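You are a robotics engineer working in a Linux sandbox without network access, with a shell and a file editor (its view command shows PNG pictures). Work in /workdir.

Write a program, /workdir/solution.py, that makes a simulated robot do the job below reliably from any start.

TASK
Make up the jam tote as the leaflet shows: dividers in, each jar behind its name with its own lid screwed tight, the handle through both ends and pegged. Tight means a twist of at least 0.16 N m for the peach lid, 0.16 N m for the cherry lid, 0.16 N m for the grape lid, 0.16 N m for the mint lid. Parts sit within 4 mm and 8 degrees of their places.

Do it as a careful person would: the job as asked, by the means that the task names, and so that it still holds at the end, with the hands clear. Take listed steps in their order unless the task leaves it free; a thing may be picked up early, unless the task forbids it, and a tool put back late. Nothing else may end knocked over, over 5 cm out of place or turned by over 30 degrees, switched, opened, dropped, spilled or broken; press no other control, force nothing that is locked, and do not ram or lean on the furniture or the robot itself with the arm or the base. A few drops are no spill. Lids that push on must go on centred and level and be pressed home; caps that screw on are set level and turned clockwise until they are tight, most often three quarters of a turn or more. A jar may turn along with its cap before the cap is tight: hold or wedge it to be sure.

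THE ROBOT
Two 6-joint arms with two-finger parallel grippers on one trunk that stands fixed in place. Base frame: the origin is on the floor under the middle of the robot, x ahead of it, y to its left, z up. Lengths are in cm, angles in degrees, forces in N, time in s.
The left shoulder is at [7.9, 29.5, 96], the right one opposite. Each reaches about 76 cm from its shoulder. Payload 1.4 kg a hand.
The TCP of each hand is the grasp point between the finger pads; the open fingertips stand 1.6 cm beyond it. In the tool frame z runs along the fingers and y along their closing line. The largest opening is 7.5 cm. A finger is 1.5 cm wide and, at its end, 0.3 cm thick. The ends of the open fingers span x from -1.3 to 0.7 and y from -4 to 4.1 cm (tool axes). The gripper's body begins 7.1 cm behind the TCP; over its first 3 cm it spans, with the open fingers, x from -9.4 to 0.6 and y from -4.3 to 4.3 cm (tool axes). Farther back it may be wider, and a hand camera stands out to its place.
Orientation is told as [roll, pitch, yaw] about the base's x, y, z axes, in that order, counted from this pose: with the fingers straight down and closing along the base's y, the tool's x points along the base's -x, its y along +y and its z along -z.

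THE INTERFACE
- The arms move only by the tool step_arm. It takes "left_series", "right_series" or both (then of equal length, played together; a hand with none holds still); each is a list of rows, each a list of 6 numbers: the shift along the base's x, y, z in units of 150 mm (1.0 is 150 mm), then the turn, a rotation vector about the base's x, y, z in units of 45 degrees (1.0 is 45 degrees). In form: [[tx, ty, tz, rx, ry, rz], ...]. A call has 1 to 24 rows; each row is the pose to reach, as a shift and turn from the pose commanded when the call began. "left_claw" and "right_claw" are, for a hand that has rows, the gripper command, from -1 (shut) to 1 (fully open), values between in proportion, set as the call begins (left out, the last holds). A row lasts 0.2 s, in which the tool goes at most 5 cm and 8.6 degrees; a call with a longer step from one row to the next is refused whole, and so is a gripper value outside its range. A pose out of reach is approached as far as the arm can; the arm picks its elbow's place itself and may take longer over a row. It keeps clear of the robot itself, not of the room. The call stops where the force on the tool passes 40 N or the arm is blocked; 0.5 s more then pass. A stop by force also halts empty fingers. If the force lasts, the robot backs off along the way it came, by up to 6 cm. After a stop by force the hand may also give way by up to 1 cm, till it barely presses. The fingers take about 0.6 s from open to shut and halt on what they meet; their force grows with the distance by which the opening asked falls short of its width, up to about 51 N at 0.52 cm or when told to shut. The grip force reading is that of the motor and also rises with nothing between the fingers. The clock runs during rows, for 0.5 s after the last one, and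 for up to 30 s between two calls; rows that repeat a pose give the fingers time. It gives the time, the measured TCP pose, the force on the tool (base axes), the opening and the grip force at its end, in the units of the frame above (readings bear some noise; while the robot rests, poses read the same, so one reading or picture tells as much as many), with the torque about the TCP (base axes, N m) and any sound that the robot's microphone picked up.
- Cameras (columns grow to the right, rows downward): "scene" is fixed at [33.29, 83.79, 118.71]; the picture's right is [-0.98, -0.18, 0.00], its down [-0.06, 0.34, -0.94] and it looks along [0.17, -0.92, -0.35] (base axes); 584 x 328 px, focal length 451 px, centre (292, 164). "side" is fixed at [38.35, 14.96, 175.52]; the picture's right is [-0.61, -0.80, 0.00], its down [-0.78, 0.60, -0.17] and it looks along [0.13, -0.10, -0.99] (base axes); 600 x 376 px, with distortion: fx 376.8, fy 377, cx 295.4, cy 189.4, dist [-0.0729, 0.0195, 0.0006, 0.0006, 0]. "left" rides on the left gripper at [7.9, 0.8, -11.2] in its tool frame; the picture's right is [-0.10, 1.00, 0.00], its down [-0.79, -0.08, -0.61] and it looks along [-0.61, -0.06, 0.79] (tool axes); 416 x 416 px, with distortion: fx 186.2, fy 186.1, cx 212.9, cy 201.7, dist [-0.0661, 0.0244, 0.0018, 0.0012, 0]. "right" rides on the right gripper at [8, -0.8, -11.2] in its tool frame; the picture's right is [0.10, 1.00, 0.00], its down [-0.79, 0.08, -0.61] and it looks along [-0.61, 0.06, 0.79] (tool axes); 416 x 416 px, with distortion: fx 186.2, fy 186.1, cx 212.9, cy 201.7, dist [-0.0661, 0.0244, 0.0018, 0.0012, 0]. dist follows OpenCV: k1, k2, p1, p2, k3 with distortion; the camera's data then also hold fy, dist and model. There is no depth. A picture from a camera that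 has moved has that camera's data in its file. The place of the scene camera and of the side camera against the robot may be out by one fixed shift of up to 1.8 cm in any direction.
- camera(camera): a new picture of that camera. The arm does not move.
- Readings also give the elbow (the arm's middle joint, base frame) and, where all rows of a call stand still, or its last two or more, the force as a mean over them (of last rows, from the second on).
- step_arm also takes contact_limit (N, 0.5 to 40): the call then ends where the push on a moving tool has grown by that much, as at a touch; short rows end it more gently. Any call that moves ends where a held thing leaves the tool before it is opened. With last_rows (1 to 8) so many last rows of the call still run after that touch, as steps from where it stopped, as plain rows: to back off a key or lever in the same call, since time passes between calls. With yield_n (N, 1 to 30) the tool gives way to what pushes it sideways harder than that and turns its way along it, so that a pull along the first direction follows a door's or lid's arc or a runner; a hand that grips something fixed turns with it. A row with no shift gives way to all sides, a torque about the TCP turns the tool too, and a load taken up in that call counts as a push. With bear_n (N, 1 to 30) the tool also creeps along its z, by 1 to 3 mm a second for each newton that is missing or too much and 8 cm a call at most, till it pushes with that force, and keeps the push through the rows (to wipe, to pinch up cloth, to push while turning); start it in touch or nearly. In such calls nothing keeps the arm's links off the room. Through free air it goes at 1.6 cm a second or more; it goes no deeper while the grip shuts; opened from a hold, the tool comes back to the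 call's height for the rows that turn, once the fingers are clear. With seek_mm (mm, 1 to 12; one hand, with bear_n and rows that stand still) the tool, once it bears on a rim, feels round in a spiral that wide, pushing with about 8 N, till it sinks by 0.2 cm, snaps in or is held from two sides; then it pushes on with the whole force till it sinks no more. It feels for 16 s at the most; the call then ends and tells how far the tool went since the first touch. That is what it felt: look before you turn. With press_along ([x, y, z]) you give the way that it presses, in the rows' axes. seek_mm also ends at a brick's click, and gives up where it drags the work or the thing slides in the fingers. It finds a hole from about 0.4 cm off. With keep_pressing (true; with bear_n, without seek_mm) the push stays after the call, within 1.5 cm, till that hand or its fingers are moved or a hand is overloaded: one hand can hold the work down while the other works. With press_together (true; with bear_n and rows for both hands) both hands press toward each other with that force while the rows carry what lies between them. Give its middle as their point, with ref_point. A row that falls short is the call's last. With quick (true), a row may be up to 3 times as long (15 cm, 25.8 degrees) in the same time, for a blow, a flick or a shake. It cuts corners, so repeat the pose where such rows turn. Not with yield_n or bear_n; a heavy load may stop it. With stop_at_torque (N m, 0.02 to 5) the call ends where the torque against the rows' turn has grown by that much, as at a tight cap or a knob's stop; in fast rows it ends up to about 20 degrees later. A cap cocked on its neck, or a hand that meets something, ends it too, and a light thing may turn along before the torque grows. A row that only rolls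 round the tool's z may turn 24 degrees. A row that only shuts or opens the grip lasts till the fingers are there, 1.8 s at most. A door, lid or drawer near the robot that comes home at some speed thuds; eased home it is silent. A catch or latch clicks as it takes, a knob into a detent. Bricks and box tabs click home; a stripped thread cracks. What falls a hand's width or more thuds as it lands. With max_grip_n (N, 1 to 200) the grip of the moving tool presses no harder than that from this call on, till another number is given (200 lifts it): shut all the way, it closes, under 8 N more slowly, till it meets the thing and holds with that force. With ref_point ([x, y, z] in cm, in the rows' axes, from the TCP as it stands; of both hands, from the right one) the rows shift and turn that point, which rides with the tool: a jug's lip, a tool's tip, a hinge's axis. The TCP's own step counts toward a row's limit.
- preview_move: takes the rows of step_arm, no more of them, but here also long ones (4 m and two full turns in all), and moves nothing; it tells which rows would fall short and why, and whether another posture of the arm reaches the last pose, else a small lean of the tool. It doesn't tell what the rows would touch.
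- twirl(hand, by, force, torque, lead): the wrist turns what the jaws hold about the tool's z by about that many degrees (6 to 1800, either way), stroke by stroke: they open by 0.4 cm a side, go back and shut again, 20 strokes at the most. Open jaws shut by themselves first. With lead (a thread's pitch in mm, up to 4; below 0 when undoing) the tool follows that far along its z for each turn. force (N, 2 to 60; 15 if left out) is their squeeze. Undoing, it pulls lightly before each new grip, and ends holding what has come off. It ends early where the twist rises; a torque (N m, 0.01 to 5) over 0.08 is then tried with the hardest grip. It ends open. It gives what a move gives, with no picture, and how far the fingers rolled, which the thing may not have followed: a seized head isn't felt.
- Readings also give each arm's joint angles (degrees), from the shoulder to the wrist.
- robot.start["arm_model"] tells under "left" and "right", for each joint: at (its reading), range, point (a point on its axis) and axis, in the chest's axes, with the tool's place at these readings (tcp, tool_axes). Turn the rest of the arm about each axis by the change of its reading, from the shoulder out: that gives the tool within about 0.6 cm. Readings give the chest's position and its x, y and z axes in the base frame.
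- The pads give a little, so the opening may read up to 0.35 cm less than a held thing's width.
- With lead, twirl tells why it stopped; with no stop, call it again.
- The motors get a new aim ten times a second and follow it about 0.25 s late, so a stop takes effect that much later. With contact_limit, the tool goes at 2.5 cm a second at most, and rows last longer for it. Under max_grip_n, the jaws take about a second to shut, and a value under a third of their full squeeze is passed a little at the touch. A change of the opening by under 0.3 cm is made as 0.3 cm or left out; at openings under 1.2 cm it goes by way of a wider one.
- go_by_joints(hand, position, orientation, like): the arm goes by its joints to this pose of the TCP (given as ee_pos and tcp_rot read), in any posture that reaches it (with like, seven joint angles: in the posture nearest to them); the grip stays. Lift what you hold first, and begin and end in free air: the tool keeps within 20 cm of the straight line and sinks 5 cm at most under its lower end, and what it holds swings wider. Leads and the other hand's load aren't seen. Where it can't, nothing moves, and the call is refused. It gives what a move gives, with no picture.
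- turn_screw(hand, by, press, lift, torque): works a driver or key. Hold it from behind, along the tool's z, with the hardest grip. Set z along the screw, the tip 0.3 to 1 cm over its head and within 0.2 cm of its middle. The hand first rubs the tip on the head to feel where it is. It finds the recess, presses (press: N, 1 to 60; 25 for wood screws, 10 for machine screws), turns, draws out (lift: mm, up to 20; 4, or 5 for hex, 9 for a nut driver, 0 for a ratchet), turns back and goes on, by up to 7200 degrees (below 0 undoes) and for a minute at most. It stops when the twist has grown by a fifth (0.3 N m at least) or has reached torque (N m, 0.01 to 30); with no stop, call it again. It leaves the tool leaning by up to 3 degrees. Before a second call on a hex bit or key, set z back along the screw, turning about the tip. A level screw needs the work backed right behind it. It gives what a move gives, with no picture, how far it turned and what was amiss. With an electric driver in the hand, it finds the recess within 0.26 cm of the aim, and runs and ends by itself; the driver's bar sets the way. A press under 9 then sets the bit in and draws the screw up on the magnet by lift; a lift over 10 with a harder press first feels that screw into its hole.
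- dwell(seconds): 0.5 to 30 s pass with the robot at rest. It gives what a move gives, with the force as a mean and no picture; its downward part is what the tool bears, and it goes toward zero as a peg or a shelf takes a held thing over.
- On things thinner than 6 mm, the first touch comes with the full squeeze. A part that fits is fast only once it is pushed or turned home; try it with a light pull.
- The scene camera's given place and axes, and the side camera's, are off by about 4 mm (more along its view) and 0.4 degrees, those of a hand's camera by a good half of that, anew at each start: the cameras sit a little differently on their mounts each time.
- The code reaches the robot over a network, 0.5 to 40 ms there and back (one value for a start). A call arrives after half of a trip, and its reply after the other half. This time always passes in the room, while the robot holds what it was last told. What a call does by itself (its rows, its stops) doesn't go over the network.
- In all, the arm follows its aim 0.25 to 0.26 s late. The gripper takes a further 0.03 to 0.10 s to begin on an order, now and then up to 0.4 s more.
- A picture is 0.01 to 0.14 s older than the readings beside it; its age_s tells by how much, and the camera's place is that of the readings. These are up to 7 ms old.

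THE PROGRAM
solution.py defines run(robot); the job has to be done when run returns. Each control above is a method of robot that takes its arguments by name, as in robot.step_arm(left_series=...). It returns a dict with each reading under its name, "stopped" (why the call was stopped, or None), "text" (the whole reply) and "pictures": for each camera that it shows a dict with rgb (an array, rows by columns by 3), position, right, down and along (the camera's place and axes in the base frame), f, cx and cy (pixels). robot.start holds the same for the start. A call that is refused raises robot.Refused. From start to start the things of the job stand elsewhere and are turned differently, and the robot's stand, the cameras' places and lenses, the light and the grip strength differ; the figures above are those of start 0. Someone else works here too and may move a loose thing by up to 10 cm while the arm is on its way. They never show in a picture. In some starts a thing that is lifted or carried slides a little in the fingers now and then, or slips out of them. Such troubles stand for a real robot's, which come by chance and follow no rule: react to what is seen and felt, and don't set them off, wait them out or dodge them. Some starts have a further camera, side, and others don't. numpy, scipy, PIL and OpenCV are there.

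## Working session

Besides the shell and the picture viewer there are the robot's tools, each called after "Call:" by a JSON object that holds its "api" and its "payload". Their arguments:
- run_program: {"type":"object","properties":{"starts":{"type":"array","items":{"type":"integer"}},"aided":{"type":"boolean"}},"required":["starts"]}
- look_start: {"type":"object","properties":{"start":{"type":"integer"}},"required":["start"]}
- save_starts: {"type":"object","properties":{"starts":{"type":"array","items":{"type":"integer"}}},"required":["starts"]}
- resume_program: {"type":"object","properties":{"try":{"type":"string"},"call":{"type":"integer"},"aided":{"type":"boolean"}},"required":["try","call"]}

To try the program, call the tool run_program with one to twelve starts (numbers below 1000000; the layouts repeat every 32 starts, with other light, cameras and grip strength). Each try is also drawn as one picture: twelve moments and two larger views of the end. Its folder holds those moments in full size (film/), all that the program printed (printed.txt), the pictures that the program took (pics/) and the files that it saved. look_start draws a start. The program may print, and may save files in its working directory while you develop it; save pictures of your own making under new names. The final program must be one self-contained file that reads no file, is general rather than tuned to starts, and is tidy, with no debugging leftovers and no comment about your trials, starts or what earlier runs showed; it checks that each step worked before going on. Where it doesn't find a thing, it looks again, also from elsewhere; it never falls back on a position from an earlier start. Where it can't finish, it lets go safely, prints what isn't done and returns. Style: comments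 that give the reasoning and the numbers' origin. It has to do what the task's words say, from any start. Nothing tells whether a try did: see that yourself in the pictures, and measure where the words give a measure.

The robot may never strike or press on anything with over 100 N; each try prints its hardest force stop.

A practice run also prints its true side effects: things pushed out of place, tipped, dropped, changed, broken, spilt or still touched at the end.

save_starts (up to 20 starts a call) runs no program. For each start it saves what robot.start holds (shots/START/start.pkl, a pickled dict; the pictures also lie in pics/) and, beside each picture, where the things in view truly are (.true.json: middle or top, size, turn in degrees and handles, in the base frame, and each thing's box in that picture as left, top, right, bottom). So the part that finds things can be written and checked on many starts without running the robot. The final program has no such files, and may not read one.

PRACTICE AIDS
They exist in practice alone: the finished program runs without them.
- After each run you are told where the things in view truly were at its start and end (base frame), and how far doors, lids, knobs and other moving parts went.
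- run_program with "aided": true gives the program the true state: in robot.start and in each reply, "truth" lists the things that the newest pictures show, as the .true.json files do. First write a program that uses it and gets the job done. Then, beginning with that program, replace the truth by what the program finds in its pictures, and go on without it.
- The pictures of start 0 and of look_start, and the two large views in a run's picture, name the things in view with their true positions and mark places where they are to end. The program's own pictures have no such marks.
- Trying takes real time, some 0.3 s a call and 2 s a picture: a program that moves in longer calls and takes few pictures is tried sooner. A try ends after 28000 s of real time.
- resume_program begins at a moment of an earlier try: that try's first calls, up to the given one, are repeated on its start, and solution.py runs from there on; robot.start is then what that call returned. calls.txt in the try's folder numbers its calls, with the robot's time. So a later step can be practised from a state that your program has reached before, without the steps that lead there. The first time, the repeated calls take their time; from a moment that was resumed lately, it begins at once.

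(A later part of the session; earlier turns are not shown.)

```bash
cd /workdir && wc -l src/*.py tools/*.py
```

```text
   105 src/10_math.py
   139 src/20_shapes.py
   119 src/30_things.py
   283 src/40_vision.py
   100 src/50_kinematics.py
   230 src/60_arm.py
   210 src/70_world.py
   137 src/75_paths.py
   116 src/80_looking.py
   244 src/85_handling.py
   158 src/87_lids.py
    46 src/90_job.py
     9 tools/build.py
    24 tools/dev.py
     5 tools/ed.py
    42 tools/explib.py
    41 tools/fitp.py
    95 tools/hook.py
    38 tools/kin.py
    13 tools/mont.py
    49 tools/pmodel.py
     6 tools/st.py
    11 tools/summ.py
    17 tools/summ2.py
    39 tools/views.py
    55 tools/x2.py
    11 tools/x3.py
  2342 total
```

```bash
cd /workdir && cat src/0*.py 2>/dev/null; cat src/10_math.py src/20_shapes.py src/30_things.py
```

```text
import itertools

import cv2
import numpy as np
from scipy.spatial.distance import cdist
from scipy.spatial.transform import Rotation

# ---------------------------------------------------------------- poses
# Lengths are in cm. A pose is a 4 x 4 matrix; a twist is (shift, rotation vector in radians).

EX, EY, EZ = np.eye(3)
FINGERS_DOWN = np.diag([-1.0, 1.0, -1.0])  # the tool's axes at roll = pitch = yaw = 0
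DEG = np.pi / 180


def unit(v):
    v = np.asarray(v, float)
    return v / (np.linalg.norm(v, axis=-1, keepdims=True) + 1e-12)


def norm(v):
    return float(np.linalg.norm(v))


def turn(axis, degrees):
    """Rotation matrix about a unit axis."""
    x, y, z = axis
    c, s = np.cos(degrees * DEG), np.sin(degrees * DEG)
    k = 1 - c
    return np.array([[c + x * x * k, x * y * k - z * s, x * z * k + y * s],
                     [y * x * k + z * s, c + y * y * k, y * z * k - x * s],
                     [z * x * k - y * s, z * y * k + x * s, c + z * z * k]])


def exp_rot(v):
    return turn(unit(v), norm(v) / DEG)


def log_rot(R):
    v = np.array([R[2, 1] - R[1, 2], R[0, 2] - R[2, 0], R[1, 0] - R[0, 1]]) / 2
    s, c = norm(v), (np.trace(R) - 1) / 2
    if s < 1e-6:
        return v if c > 0 else Rotation.from_matrix(R).as_rotvec()
    return v / s * np.arctan2(s, c)


def pose(p=(0, 0, 0), R=None):
    T = np.eye(4)
    T[:3, 3] = p
    if R is not None:
        T[:3, :3] = R
    return T


def inv(T):
    return pose(-T[:3, :3].T @ T[:3, 3], T[:3, :3].T)


def apply(T, points):
    return np.asarray(points, float) @ T[:3, :3].T + T[:3, 3]


def shifted(T, shift):
    return pose(shift) @ T


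def about(point, R):
    """The motion that turns by R about a point."""
    return pose(point - R @ point, R)


def twist(A, B):
    """The twist that takes pose A to pose B."""
    return np.r_[B[:3, 3] - A[:3, 3], log_rot(B[:3, :3] @ A[:3, :3].T)]


def twisted(T, x):
    return pose(T[:3, 3] + x[:3], exp_rot(x[3:]) @ T[:3, :3])


def square(R):
    """The rotation nearest to a matrix of rounded figures."""
    u, _, v = np.linalg.svd(R)
    return u @ v


def angle(a, b):
    return float(np.arccos(np.clip(unit(a) @ unit(b), -1, 1))) / DEG


def heading(v):
    return float(np.arctan2(v[1], v[0])) / DEG


def wrap(degrees, period=360):
    return (degrees + period / 2) % period - period / 2


def align(a, b):
    """The smallest rotation that takes direction a to direction b."""
    return turn(unit(np.cross(a, b)), angle(a, b))


def flat(x, y, yaw=0.0, z=0.0):
    return pose((x, y, z), turn(EZ, yaw))


# ---------------------------------------------------------------- shapes
# Every thing is modelled as a few convex solids. They serve to predict the edges that a camera
# sees, to tell what hides what, and to keep the arm clear.

# Colours as (log red/green, log blue/green), which light and shade change little.
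COLOURS = {"board": (-0.24, 0.27), "wood": (0.24, -0.48), "walnut": (0.40, -0.17),
           "peg": (0.08, -0.17), "table": (0.04, -0.12), "grey": (0.02, 0.02),
           "peach": (0.52, -0.80), "cherry": (1.10, 0.05), "grape": (0.42, 0.78),
           "mint": (-0.62, -0.55), "peach jam": (0.48, -0.95), "cherry jam": (0.95, 0.05),
           "grape jam": (0.32, 0.50), "mint jam": (-0.45, -0.85), "unknown": (0, 0)}
MATERIAL = {name: i for i, name in enumerate(COLOURS)}
CHROMA = np.array(list(COLOURS.values()), np.float32)
UNKNOWN = MATERIAL["unknown"]
EDGE_STEP = 0.12  # between edge samples: under 2 px at the nearest working distance


class Shape:
    def __init__(self):
        self.solids, self.points, self.tangents, self.cones, self.corners = [], [], [], [], []

    def line(self, a, b):
        n = max(1, int(norm(b - a) / EDGE_STEP + 0.37))
        self.points.append(a + np.outer((np.arange(n) + 0.5) / n, b - a))
        self.tangents.append(np.tile(unit(b - a), (n, 1)))

    def loft(self, A, B, material, edges=True):
        """The convex solid between two outlines with equally many corners."""
        A, B = np.array(A, float), np.array(B, float)
        A1, B1 = np.roll(A, -1, 0), np.roll(B, -1, 0)
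        normals = unit(np.vstack([np.cross(A, A1).sum(0), np.cross(B, B1).sum(0),
                                  np.cross(B1 - A, B - A1)]))
        corners = np.vstack([A, B])
        on_face = np.vstack([A[:1], B[:1], A])
        normals *= np.sign(((on_face - corners.mean(0)) * normals).sum(1))[:, None]
        self.solids.append((normals, (corners @ normals.T).max(0), MATERIAL[material]))
        self.corners.append(corners)
        if edges:
            for a, b in zip(np.vstack([A, B, A]), np.vstack([A1, B1, B])):
                self.line(a, b)
        return self

    def box(self, x, y, z, material, edges=True):
        ring = [(x[0], y[0]), (x[1], y[0]), (x[1], y[1]), (x[0], y[1])]
        return self.loft(*[[(a, b, c) for a, b in ring] for c in z], material, edges)

    def plate(self, outline, y, material, edges=True):
        """An outline in x and z, extruded along y."""
        return self.loft(*[[(a, b, c) for a, c in outline] for b in y], material, edges)

    def circle(self, radius, z, at=(0, 0)):
        a = np.linspace(0, 2 * np.pi, int(2 * np.pi * radius / EDGE_STEP + 0.37), endpoint=False)
        self.points.append(np.c_[at[0] + radius * np.cos(a), at[1] + radius * np.sin(a), np.full_like(a, z)])
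        self.tangents.append(np.c_[-np.sin(a), np.cos(a), 0 * a])

    def lathe(self, profile, material, edges=True, at=(0, 0)):
        """A round solid about z from (radius, z) pairs."""
        a = np.arange(24) * np.pi / 12
        ring = lambda r, z: np.c_[at[0] + r * np.cos(a), at[1] + r * np.sin(a), np.full(24, z)]
        for low, high in zip(profile, profile[1:]):
            self.loft(ring(*low), ring(*high), material, False)
            if edges:
                self.cones.append(low + high)
        for r, z in profile if edges else ():
            self.circle(r, z)
        return self

    def done(self):
        most = max(len(s[1]) for s in self.solids)
        self.normals = np.array([np.resize(s[0], (most, 3)) for s in self.solids], np.float32)
        self.offsets = np.array([np.resize(s[1], most) for s in self.solids], np.float32)
        self.materials = np.array([s[2] for s in self.solids])
        self.points = np.vstack(self.points + [np.zeros((0, 3))])
        self.tangents = np.vstack(self.tangents + [np.zeros((0, 3))])
        self.low = np.array([c.min(0) for c in self.corners])
        self.high = np.array([c.max(0) for c in self.corners])
        self.middle = (self.low.min(0) + self.high.max(0)) / 2
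        self.radius = norm(self.high.max(0) - self.middle)
        return self

    def edges(self, eye):
        """Edge samples and their directions, with the outlines of round solids as seen from eye."""
        points, tangents = [self.points], [self.tangents]
        for r0, z0, r1, z1 in self.cones:
            touch = (r0 + (r1 - r0) / (z1 - z0) * (eye[2] - z0)) / (np.hypot(*eye[:2]) + 1e-9)
            n = max(1, int((z1 - z0) / EDGE_STEP + 0.37))
            for side in (-1, 1) if abs(touch) < 1 else ():
                a = np.arctan2(eye[1], eye[0]) + side * np.arccos(touch)
                out = np.array([np.cos(a), np.sin(a), 0])
                low, high = r0 * out + z0 * EZ, r1 * out + z1 * EZ
                points.append(low + np.outer((np.arange(n) + 0.5) / n, high - low))
                tangents.append(np.tile(unit(high - low), (n, 1)))
        return np.vstack(points), np.vstack(tangents)

    def cast(self, eye, rays):
        """For rays from eye: the distance to the first hit (inf for none), its material and normal."""
        far = np.full(len(rays), np.inf)
        material, normal = np.full(len(rays), UNKNOWN), np.zeros((len(rays), 3))
        rays = rays.astype(np.float32)
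        for normals, offsets, kind, low, high in zip(self.normals, self.offsets, self.materials,
                                                     self.low, self.high):
            to, size = (low + high) / 2 - eye, norm(high - low) / 2
            slack = to @ to - size * size
            near = np.flatnonzero(rays @ to > np.sqrt(slack)) if slack > 0 else np.arange(len(rays))
            if not len(near):
                continue
            slope = rays[near] @ normals.T
            slope[np.abs(slope) < 1e-9] = 1e-9
            t = (offsets - normals @ eye).astype(np.float32) / slope
            entries = np.where(slope < 0, t, -np.inf)
            face = entries.argmax(1)
            entry = entries[np.arange(len(near)), face]
            hit = (entry > 0) & (entry < np.where(slope > 0, t, np.inf).min(1)) & (entry < far[near])
            k = near[hit]
            far[k], material[k], normal[k] = entry[hit], kind, normals[face[hit]]
        return far, material, normal

    def distance(self, points, reach):
        """How far points lie outside the shape, a little short of the truth off its corners.
        Points farther off than their reach may read as infinitely far."""
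        far = np.full(len(points), np.inf)
        near = np.flatnonzero(box_distance(points, self.low.min(0), self.high.max(0)) < reach)
        for normals, offsets, low, high in zip(self.normals, self.offsets, self.low, self.high) if len(near) else ():
            boxed = box_distance(points[near], low, high)
            close = boxed < reach[near]
            k = near[close]
            far[k] = np.minimum(far[k], np.maximum((points[k] @ normals.T - offsets).max(1), boxed[close]))
        return far


def box_distance(points, low, high):
    out = np.maximum(low - points, points - high)
    beyond = np.maximum(out, 0)
    return np.sqrt((beyond * beyond).sum(1)) + np.minimum(out.max(1), 0)


def pm(half):
    return -half, half


# ---------------------------------------------------------------- the kit
# Sizes were measured in close-up pictures. Each part's origin is the middle of its underside
# (the bar's is its centre); the tote's long side is its y, and its names face -x.

FLAVOURS = ("peach", "cherry", "grape", "mint")  # along the name plates, from +y to -y
CELL_Y = dict(zip(FLAVOURS, (7.95, 2.65, -2.65, -7.95)))
SLOT_Y = (5.3, -5.3)
FLOOR_Z, WALL_Z, POST_Z = 0.6, 3.8, 12.6
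POST_IN, POST_OUT = 10.4, 11.2
HOLE_Z = 10.7  # middle of the posts' holes, which are 0.1 wider than the bar on each side
BAR_HALF = np.array([0.7, 13.7, 0.6])
PEG_Y = 11.95  # the bar's peg holes
JAR_R, JAR_H, LID_R, LID_H = 2.2, 5.2, 2.3, 1.2
HEAD_R, SHAFT_R, SHAFT_H, PEG_H = 0.65, 0.25, 1.8, 3.3
DIVIDER_HALF, DIVIDER_T, DIVIDER_H = 2.8, 0.4, 3.2


def tote_shape():
    s = Shape().box(pm(2.45), pm(POST_IN), (0, FLOOR_Z), "wood")
    s.box(pm(2.45), pm(0.2), (FLOOR_Z, WALL_Z), "wood")
    for k in (-1, 1):
        end = (k * POST_IN, k * POST_OUT)
        s.plate([(-3.25, 0), (3.25, 0), (3.25, WALL_Z), (1.8, 5), (-1.8, 5), (-3.25, WALL_Z)], end, "wood")
        for z in ((5, HOLE_Z - 0.7), (HOLE_Z + 0.7, POST_Z)):
            s.box(pm(1.8), end, z, "wood")
        for x in ((-1.8, -0.8), (0.8, 1.8)):
            s.box(x, end, (HOLE_Z - 0.7, HOLE_Z + 0.7), "wood")
        s.box((k * 2.88, k * 3.25), pm(POST_IN), (0, WALL_Z), "wood")
        for y in ((-POST_IN, -5.6), pm(5.0), (5.6, POST_IN)):  # the slots lie between these
            s.box((k * 2.45, k * 2.88), y, (FLOOR_Z, WALL_Z), "wood")
    for flavour, y in zip(FLAVOURS, (7.8, 2.6, -2.6, -7.8)):
        s.box((-3.26, -3.25), (y - 2.35, y + 2.35), (0.87, 3.06), flavour)
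    return s.done()


def board_shape():
    """The board, origin on its top, with the peg block, the divider stands and the bar's rests."""
    s = Shape().box(pm(16.93), pm(26.43), (-0.8, 0), "board")
    s.box((-11.7, -9.3), (-9.6, -2.4), (0, 2.0), "wood")
    for y, k in itertools.product((2.5, 7.5), (-1, 1)):
        s.box((-12.5, -8.5), (y + k * 0.42, y + k * 0.8), (0, 0.97), "board")
    for y in (-12.5, 4.5):
        s.box((9.8, 13.2), (y - 0.5, y + 0.5), (0, 1.2), "board")
    return s.done()


def bar_shape():
    ring = lambda w, y, h: [(-w, y, -h), (w, y, -h), (w, y, h), (-w, y, h)]
    w, tip, h = BAR_HALF
    s = Shape().loft(ring(w, 0.55 - tip, h), ring(w, tip - 0.55, h), "walnut")
    for k in (-1, 1):
        s.loft(ring(w, k * (tip - 0.55), h), ring(w - 0.2, k * tip, h - 0.2), "walnut")
        for z in (-h, h):
            s.lathe([(0.34, z - 0.003), (0.34, z + 0.003)], "unknown", False, (0, k * PEG_Y))
            s.circle(0.34, z, (0, k * PEG_Y))
    return s.done()


def jar_shape(flavour):
    """What shows of a jar: the glass is too faint, so the jam inside and the label's borders."""
    s = Shape().lathe([(1.86, 0.4), (1.99, 0.8), (1.99, 3.35), (1.65, 4.42)], flavour + " jam")
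    s.lathe([(JAR_R, 1.45), (JAR_R, 2.75)], "unknown", False)
    s.circle(JAR_R, 1.45)
    s.circle(JAR_R, 2.75)
    return s.done()


TOTE, BOARD, BAR = tote_shape(), board_shape(), bar_shape()
DIVIDER = Shape().box(pm(DIVIDER_HALF), pm(DIVIDER_T / 2), (0, DIVIDER_H), "walnut").done()
PEG = Shape().lathe([(SHAFT_R, 0), (SHAFT_R, SHAFT_H)], "peg").lathe([(0.645, SHAFT_H), (0.645, 3.23)], "peg").done()
JARS = {f: jar_shape(f) for f in FLAVOURS}
GLASS = Shape().lathe([(JAR_R, 0), (JAR_R, 3.65), (1.95, 4.2), (1.95, JAR_H)], "unknown").done()
LIDS = {f: Shape().lathe([(2.26, 0), (2.26, LID_H)], f).done() for f in FLAVOURS}

# ---------------------------------------------------------------- the gripper
# A finger's sections, measured with the other hand's camera: tool z, back edge x, and the inner
# and outer face's y beyond the pad. Its front edge, toward the camera, is straight.

FINGER_FRONT = 0.63
FINGER_SECTIONS = np.array([(1.45, -0.48, 0.0, 0.31), (0.2, -1.62, 0.0, 0.53), (-1.2, -2.87, 0.08, 0.76),
                            (-2.8, -4.29, 0.17, 1.41), (-4.3, -6.01, 0.26, 2.03), (-5.5, -8.67, 0.33, 2.51)])
WIDEST = 7.5


def finger_shape(k):
    s = Shape()
    rings = [[(back, k * inner, z), (FINGER_FRONT, k * inner, z), (FINGER_FRONT, k * outer, z), (back, k * outer, z)]
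             for z, back, inner, outer in FINGER_SECTIONS]
    for a, b in zip(rings, rings[1:]):
        s.loft(a, b, "grey")
    return s.done()


def finger_balls():
    """Balls (x, y, z, radius) that fill the finger on the +y side; points mark its edges."""
    balls = []
    for z in (1.55, 1.2, 0.8, 0.4, 0.0, -0.5, -1.1, -1.8, -2.6, -3.5, -4.5, -5.5, -6.4):
        back, inner, outer = (np.interp(-z, -FINGER_SECTIONS[:, 0], c) for c in FINGER_SECTIONS.T[1:])
        r = (outer - inner) / 2 * (z < 1.5)
        n = int((FINGER_FRONT - back - 2 * r) / (0.3 + r)) + 2
        balls += [(x, (inner + outer) / 2, z, r) for x in np.linspace(back + r, FINGER_FRONT - r, n)]
        balls += [(x, outer, z, 0) for x in (back, FINGER_FRONT)]
    return np.array(balls)


FINGERS = {k: finger_shape(k) for k in (-1, 1)}
PALM = Shape().box((-9.4, 0.8), pm(6.5), (-9, -5.52), "grey").box((-7.4, -1.4), pm(3), (-20, -9), "grey").done()
FINGER_BALLS = finger_balls()
# The body (as the robot's description gives it), its motor, and the camera on its stalk.
BODY_BALLS = np.array([(x, y, -8.4, 1.9) for x in np.linspace(-8, -0.8, 4) for y in np.linspace(-3.1, 3.1, 4)]
                      + [(-4.4, 0, z, 3.3) for z in (-11, -14, -17)]
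                      + [(x, 0, -11 - 0.2 * x, 1.0) for x in (0, 2, 4, 6)] + [(9.6, 0, -12.7, 2.4)])


def hand_balls(gap):
    finger = FINGER_BALLS + (0, gap / 2, 0, 0)
    return np.vstack([finger, finger * (1, -1, 1, 1), BODY_BALLS])
```

```bash
cd /workdir && cat src/50_kinematics.py src/60_arm.py
```

```text
# ---------------------------------------------------------------- kinematics
# Joint angles here are geometric, in degrees: azimuth, the three pitches (positive downward),
# wrist yaw and roll. All functions take one pose or a stack of them.


def turns(axis, degrees):
    """A stack of rotations about base axis 0, 1 or 2."""
    c, s = np.cos(np.multiply(degrees, DEG)), np.sin(np.multiply(degrees, DEG))
    R = np.zeros(np.shape(c) + (3, 3))
    i, j = (axis + 1) % 3, (axis + 2) % 3
    R[..., axis, axis], R[..., i, i], R[..., j, j], R[..., i, j], R[..., j, i] = 1, c, c, -s, s
    return R


def poses(p, R):
    T = np.zeros(np.broadcast_shapes(np.shape(p)[:-1], R.shape[:-2]) + (4, 4))
    T[..., :3, :3], T[..., :3, 3], T[..., 3, 3] = R, p, 1
    return T


def aimed(course, tilt, lean=0.0):
    """Tool axes with the fingers tilted from straight down toward a course, then leant to its left."""
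    return turns(2, course) @ turns(1, np.negative(tilt)) @ turns(0, lean) @ FINGERS_DOWN


class Kinematics:
    """The arm as its motors see it; lengths and limits come from the robot's own model."""

    def __init__(self, start, side):
        model = start["arm_model"][side]
        chest = pose(start["chest position"], square(np.array(start["chest axes"]).T))
        used = [i for i, (low, high) in enumerate(model["range"]) if high > low]
        points = apply(chest, np.array(model["point"])[used])
        axes = np.array(model["axis"])[used] @ chest[:3, :3].T
        tool = chest @ pose(model["tcp"], square(np.array(model["tool_axes"]).T))
        wrist = points[5] + axes[5] * ((points[4] - points[5]) @ axes[5])  # where the last two axes meet
        self.base = np.r_[points[0, :2], points[1, 2]]
        self.lengths = np.linalg.norm(np.diff([self.base, *points[1:4], wrist], axis=0), axis=1)
        self.tip = -apply(inv(tool), wrist)
        here = self.solve(tool)[0]
        sense = np.sign((self.chain(here)[2] * axes).sum(1))
        travel = np.array(model["range"])[used] - np.array(model["at"])[used, None]
        self.low, self.high = np.sort(here[:, None] + sense[:, None] * travel).T
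        self.low[2] = 26  # a straighter elbow follows its commands poorly

    def chain(self, q):
        """The tool's pose, and a point on and the direction of each joint axis."""
        q = np.asarray(q, float)
        plane = turns(2, q[..., 0])
        out, across = plane[..., 0], plane[..., 1]
        pitch = np.cumsum(q[..., 1:4], -1)
        points = [self.base + 0 * out, self.base + self.lengths[0] * out]
        for i in range(3):
            p = pitch[..., i, None] * DEG
            points.append(points[-1] + self.lengths[i + 1] * (np.cos(p) * out - np.sin(p) * EZ))
        wrist = plane @ turns(1, pitch[..., 2] + 90)
        R = wrist @ turns(0, q[..., 4]) @ turns(2, q[..., 5])
        axes = [plane[..., 2], across, across, across, wrist[..., 0], R[..., 2]]
        return poses(points[-1] + R @ self.tip, R), np.stack(points + points[-1:], -2), np.stack(axes, -2)

    def pose(self, q):
        return self.chain(q)[0]

    def jacobian(self, q):
        """The tool's twist per degree of each joint."""
        T, points, axes = self.chain(q)
        return np.c_[np.cross(axes, T[:3, 3] - points), axes].T * DEG

    def solve(self, T):
        """Joint angles for a pose, elbow up, and by how many cm it lies out of reach."""
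        R = T[..., :3, :3]
        wrist = T[..., :3, 3] - R @ self.tip - self.base
        azimuth = np.arctan2(wrist[..., 1], wrist[..., 0]) / DEG
        local = turns(2, -azimuth) @ R
        pitch = np.arctan2(local[..., 0, 2], local[..., 2, 2]) % (2 * np.pi) - np.pi / 2
        rest = turns(1, -pitch / DEG - 90) @ local
        offset, upper, fore, last = self.lengths
        out = np.hypot(wrist[..., 0], wrist[..., 1]) - offset - last * np.cos(pitch)
        down = -wrist[..., 2] - last * np.sin(pitch)
        span = np.hypot(out, down)
        elbow = np.arccos(np.clip((span ** 2 - upper ** 2 - fore ** 2) / (2 * upper * fore), -1, 1))
        shoulder = np.arctan2(down, out) - np.arctan2(fore * np.sin(elbow), upper + fore * np.cos(elbow))
        q = np.stack([azimuth * DEG, shoulder, elbow, pitch - shoulder - elbow,
                      np.arctan2(-rest[..., 1, 2], rest[..., 2, 2]),
                      np.arctan2(-rest[..., 0, 1], rest[..., 0, 0])], -1) / DEG
        return q, np.maximum(span - upper - fore, 0)

    def leeway(self, q):
        """Degrees to the nearest joint limit."""
        return np.minimum(q - self.low, self.high - q).min(-1)

    def gravity(self, q):
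        """The torque (N m) that the arm's weight puts on each joint, from rough link masses."""
        _, P, A = self.chain(q)
        links = ((1, 1.5, (P[..., 1, :] + P[..., 2, :]) / 2), (2, 1.0, (P[..., 2, :] + P[..., 3, :]) / 2),
                 (3, 0.8, P[..., 4, :]), (5, 0.8, P[..., 5, :] + 7 * A[..., 5, :]))
        return sum((np.arange(6) <= last) * kg * 0.0981 * (np.cross(EZ, centre[..., None, :] - P) * A).sum(-1)
                   for last, kg, centre in links)


# ---------------------------------------------------------------- the arms
# Two things are learnt on the way: where the hand truly is for given readings (from pictures), and
# by how much each joint trails its command (from readings). The first guesses are typical values
# measured on this kind of arm.

STIFFNESS = np.array([80, 80, 80, 10, 10, 10]) * DEG  # N m per degree of lag
PLAY = np.array([0.21, 0.06, 0.04, 0.04, 0.1, 0.05])  # degrees by which a link trails its motor
ROW_UNITS = np.array([15] * 3 + [45 * DEG] * 3)
WRIST = np.array([0, 0, 0, 1, 1, 1], bool)


class Trouble(Exception):
    """A step did not work out."""


class Filter:
    """A Kalman filter, from (name, first guess, sigma) blocks."""

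    def __init__(self, *blocks):
        self.sigma = np.concatenate([sigma for _, _, sigma in blocks]).astype(float)
        self.x = np.concatenate([np.broadcast_to(x, len(sigma)) for _, x, sigma in blocks]).astype(float)
        self.P = np.diag(self.sigma ** 2)
        ends = np.cumsum([len(sigma) for _, _, sigma in blocks])
        self.at = {name: slice(end - len(sigma), end) for (name, _, sigma), end in zip(blocks, ends)}

    def __getitem__(self, name):
        return self.x[self.at[name]]

    def fade(self, name, keep):
        """Forgets part of a block that holds only nearby."""
        k = np.ones(len(self.x))
        k[self.at[name]] = keep
        self.x *= k
        self.P = k[:, None] * self.P * k + np.diag((1 - k * k) * self.sigma ** 2)

    def observe(self, H, value, noise):
        S = H @ self.P @ H.T + np.diag(noise ** 2)
        miss = value - H @ self.x
        S += np.diag(np.maximum((miss / 2.5) ** 2 - np.diag(S), 0))  # outliers count for less
        gain = np.linalg.solve(S, H @ self.P).T
        self.x += gain @ miss
        self.P -= gain @ H @ self.P


class Arm:
    """One arm in the world frame, which is the board's. q holds the links' angles as read."""

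    def __init__(self, robot, side):
        self.robot, self.side, self.sign = robot, side, 1 if side == "left" else -1
        self.base = np.eye(4)  # the robot's base in the world, set once the board is found
        self.kin = Kinematics(robot.start, side)
        self.other = self.held = None
        self.errors = Filter(("offset", 0, [2.5] * 6), ("sag", (0, 0.02, 0.07, 0.31, 0.7, 0), (0.01, 0.03, 0.04, 0.1, 0.2, 0.01)),
                             ("local", 0, (0.06, 0.05, 0.06, 0.12, 0.12, 0.12)),
                             ("base", 0, [1.0] * 3 + [0.7 * DEG] * 3), ("tool", 0, [0.08] * 3 + [0.15 * DEG] * 3))
        self.lags = Filter(("command", 0, [0.15] * 3 + [0.15 * DEG] * 3), ("weight", 0, (0.01, 0.02, 0.03, 0.1, 0.1, 0.01)),
                           ("friction", (0.45, 0.6, 0.7, 0.95, 0.8, 0.88) + PLAY, (0.1, 0.25, 0.25, 0.2, 0.15, 0.1)),
                           ("load", (0, 0.1, 0.1, 0.15, 0, 0), (0.01, 0.02, 0.04, 0.08, 0.01, 0.01)),
                           ("rising", 0, (0.08, 0.15, 0.18, 0.18, 0.14, 0.14)), ("falling", 0, (0.08, 0.15, 0.18, 0.18, 0.14, 0.14)))
        self.command = self.tool_in(robot.start)
        self.q = self.kin.solve(self.command)[0]
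        self.way = np.zeros(6)  # each joint's last direction
        self.lens = Picture(robot.start["pictures"][side])
        self.mount = inv(self.command) @ self.lens.told  # the camera in the tool frame
        self.read(robot.start)

    def tool_in(self, reply):
        R = Rotation.from_euler("xyz", reply[self.side + "_tcp_rot"], degrees=True).as_matrix()
        return pose(reply[self.side + "_ee_pos"], R @ FINGERS_DOWN)

    def read(self, reply):
        self.gap = reply[self.side + "_finger_gap"]
        self.force, self.torque = (np.array(reply[self.side + name]) for name in ("_ft_force", "_wrist_torque"))
        motors = self.kin.solve(self.tool_in(reply))[0]
        q = motors - PLAY * np.clip((self.kin.solve(self.command)[0] - motors) / 0.4, -1, 1)
        moved = np.abs(q - self.q)
        self.errors.fade("local", np.exp(-moved.sum() / 80))
        for name in ("rising", "falling"):
            self.lags.fade(name, np.exp(-moved / 25 - moved.sum() / 400))
        self.q = q

    # -- where the hand truly is

    def ends(self):
        """The robot's base in the world, and the true tool in the nominal one."""
        base, tool = self.errors["base"], self.errors["tool"]
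        return (self.base @ shifted(about(self.kin.base, exp_rot(base[3:])), base[:3]),
                pose(tool[:3], exp_rot(tool[3:])))

    def bend(self, q):
        return self.errors["offset"] + self.errors["local"] + self.errors["sag"] * self.kin.gravity(q)

    def chain(self, q):
        """The true tool pose, joint places and joint axes for readings q."""
        base, tool = self.ends()
        T, points, axes = self.kin.chain(q + self.bend(q))
        return base @ T @ tool, apply(base, points), axes @ base[:3, :3].T

    def pose(self, q):
        return self.chain(q)[0]

    @property
    def T(self):
        return self.pose(self.q)

    def solve(self, T):
        """The readings at which the tool is truly at T, and their leeway to the limits."""
        base, tool = self.ends()
        true, short = self.kin.solve(inv(base) @ T @ inv(tool))
        q = true - self.bend(true - self.bend(true))
        return q, np.where(short > 0, -1.0, self.kin.leeway(q))

    def jacobian(self, q):
        return both(self.ends()[0]) @ self.kin.jacobian(q + self.bend(q))

    def doubt(self):
        """The hand's pose as an unknown for a match."""
        J, T = self.jacobian(self.q), self.T
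        base = both(self.base)
        base[:3, 3:] = np.cross(self.base[:3, :3].T, T[:3, 3] - apply(self.ends()[0], self.kin.base)).T
        H = np.hstack([J, J * self.kin.gravity(self.q), J, base, both(T)])
        spread = np.linalg.cholesky(H @ self.errors.P @ H.T + np.diag([0.015] * 3 + [0.03 * DEG] * 3) ** 2)
        free = Free(T[:3, 3], spread)
        free.gain = self.errors.P @ np.linalg.solve(spread, H).T
        return free

    def learn(self, free):
        """Takes over what a match found out about the hand's pose."""
        found = free.motion() @ self.T
        left = np.linalg.solve(free.spread, np.linalg.solve(free.spread, free.cov).T)
        step = free.gain @ free.z
        self.errors.x += step
        self.errors.P += np.diag((0.05 * step) ** 2) - free.gain @ (np.eye(6) - left) @ free.gain.T
        # The rest is a bending under load or the error of linearising, and holds only here.
        self.errors["local"][:] += np.linalg.solve(self.jacobian(self.q), twist(self.T, found))

    # -- moving

    def lag_terms(self, q, way):
        weight = self.kin.gravity(q)
        return np.hstack([np.diag(v) for v in (weight, way, way * np.abs(weight), 1.0 * (way > 0), 1.0 * (way < 0))])

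    def lag(self, q, way):
        return self.lag_terms(q, way) @ self.lags.x[6:]

    def send(self, commands, **options):
        """Plays commanded joint angles, with rows put in wherever a step would be too long."""
        path, last = [], self.kin.solve(self.command)[0]
        for c in commands:
            step = twist(self.kin.pose(last), self.kin.pose(c))
            n = int(max(norm(step[:3]) / 4.4, norm(step[3:]) / (7.5 * DEG), np.abs(c - last).max() / 9)) + 1
            path += list(self.kin.pose(np.linspace(last, c, n + 1)[1:]))
            last = c
        while path:
            part, path = path[:24], path[24:]
            rows = [(twist(self.command, T) / ROW_UNITS).tolist() for T in part]
            reply = self.robot.step_arm(**{self.side + "_series": rows}, **options)
            self.command = part[-1]
            lost = reply["stopped"] or "out of reach" in reply["text"] or "bear_n" in options
            if lost:  # the controller now aims at about where the hand is
                self.command = self.tool_in(reply)
                self.lags.P[:6, :6] += np.diag([0.6] * 3 + [1.5 * DEG] * 3) ** 2
            self.read(reply)
            self.other.read(reply)
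            if lost:
                break
        self.reply = reply
        return not lost

    def follow(self, path, push=None, joints=None, free=True, hold=1, **options):
        """Moves through joint angles, each command leading by the joint's lag. `push` is a wrench
        (N, N m) to exert, or one for each row; `joints` are those that may move, and `free` says
        that the hand meets nothing, so that the lags can be learnt."""
        start, resting = self.q, self.kin.solve(self.command)[0]
        pushes = np.broadcast_to(0 if push is None else push, (len(path), 6)) * [0.01, 0.01, 0.01, 1, 1, 1] / DEG
        path = np.vstack([start, path])
        moves = np.ptp(path, axis=0) > 0.08 if joints is None else joints
        way, turned, commands = self.way.copy(), start.copy(), []
        for before, q, wrench in zip(path, path[1:], pushes):
            now = np.where(moves & (np.abs(q - before) > 1e-3), np.sign(q - before), way)
            turned = np.where(now != way, before, turned)
            way = now
            lead = self.lag(q, way) + self.jacobian(q).T @ wrench * (1 / STIFFNESS + self.errors["sag"])
            for at in (q,) if commands else (before, q):  # the first row takes up the slack
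                commands.append(np.where(moves | (push is not None), at + lead, resting))
        done = self.send(commands + commands[-1:] * hold, **options)
        self.way = way
        went = (self.q - turned) * way
        k = moves & (went > 0.7)
        if done and free and push is None and k.any():
            to_joints = np.linalg.inv(self.kin.jacobian(self.q))
            to_joints[:, 3:] = to_joints[:, 3:] @ self.command[:3, :3]
            H = np.hstack([to_joints, self.lag_terms(self.q, way)])
            self.lags.observe(H[k], (self.kin.solve(self.command)[0] - self.q)[k], np.full(k.sum(), 0.12))
            drift = self.lags["command"]
            self.command = shifted(self.command, -drift[:3]) @ pose(R=exp_rot(-drift[3:]))
            drift[:] = 0
        return done

    def line(self, goal, step=1.0, point=(0, 0, 0)):
        """Joint angles along which a point of the tool goes straight to where the goal pose has it."""
        shift = pose(point)
        start = self.T @ shift
        x = twist(start, goal @ shift)
        n = int(max(norm(x[:3]) / step, norm(x[3:]) / (3 * step * DEG)) + 1.5)
        q, leeway = self.solve(np.array([twisted(start, u * x) @ inv(shift) for u in eased(n)]))
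        if leeway.min() < 0:
            raise Trouble("a straight move is out of reach")
        return q

    def grip(self, gap, force=200, rows=4):
        """Opens to a gap, or shuts with a limited force when the gap is 0."""
        here = self.kin.solve(self.command)[0]
        self.send([here] * rows, max_grip_n=force, **{self.side + "_claw": 2 * gap / WIDEST - 1})

    def picture(self):
        return Picture(self.robot.camera(camera=self.side)["pictures"][self.side])


def eased(n):
    """n shares of a way, from the first step to the end, that start and stop gently."""
    u = np.arange(1, n + 1) / n
    return 1 - (1 - u) ** 2.3 * (1 + 1.6 * u)


def both(T):
    """Turns a twist by a pose's rotation."""
    return np.kron(np.eye(2), T[:3, :3])
```

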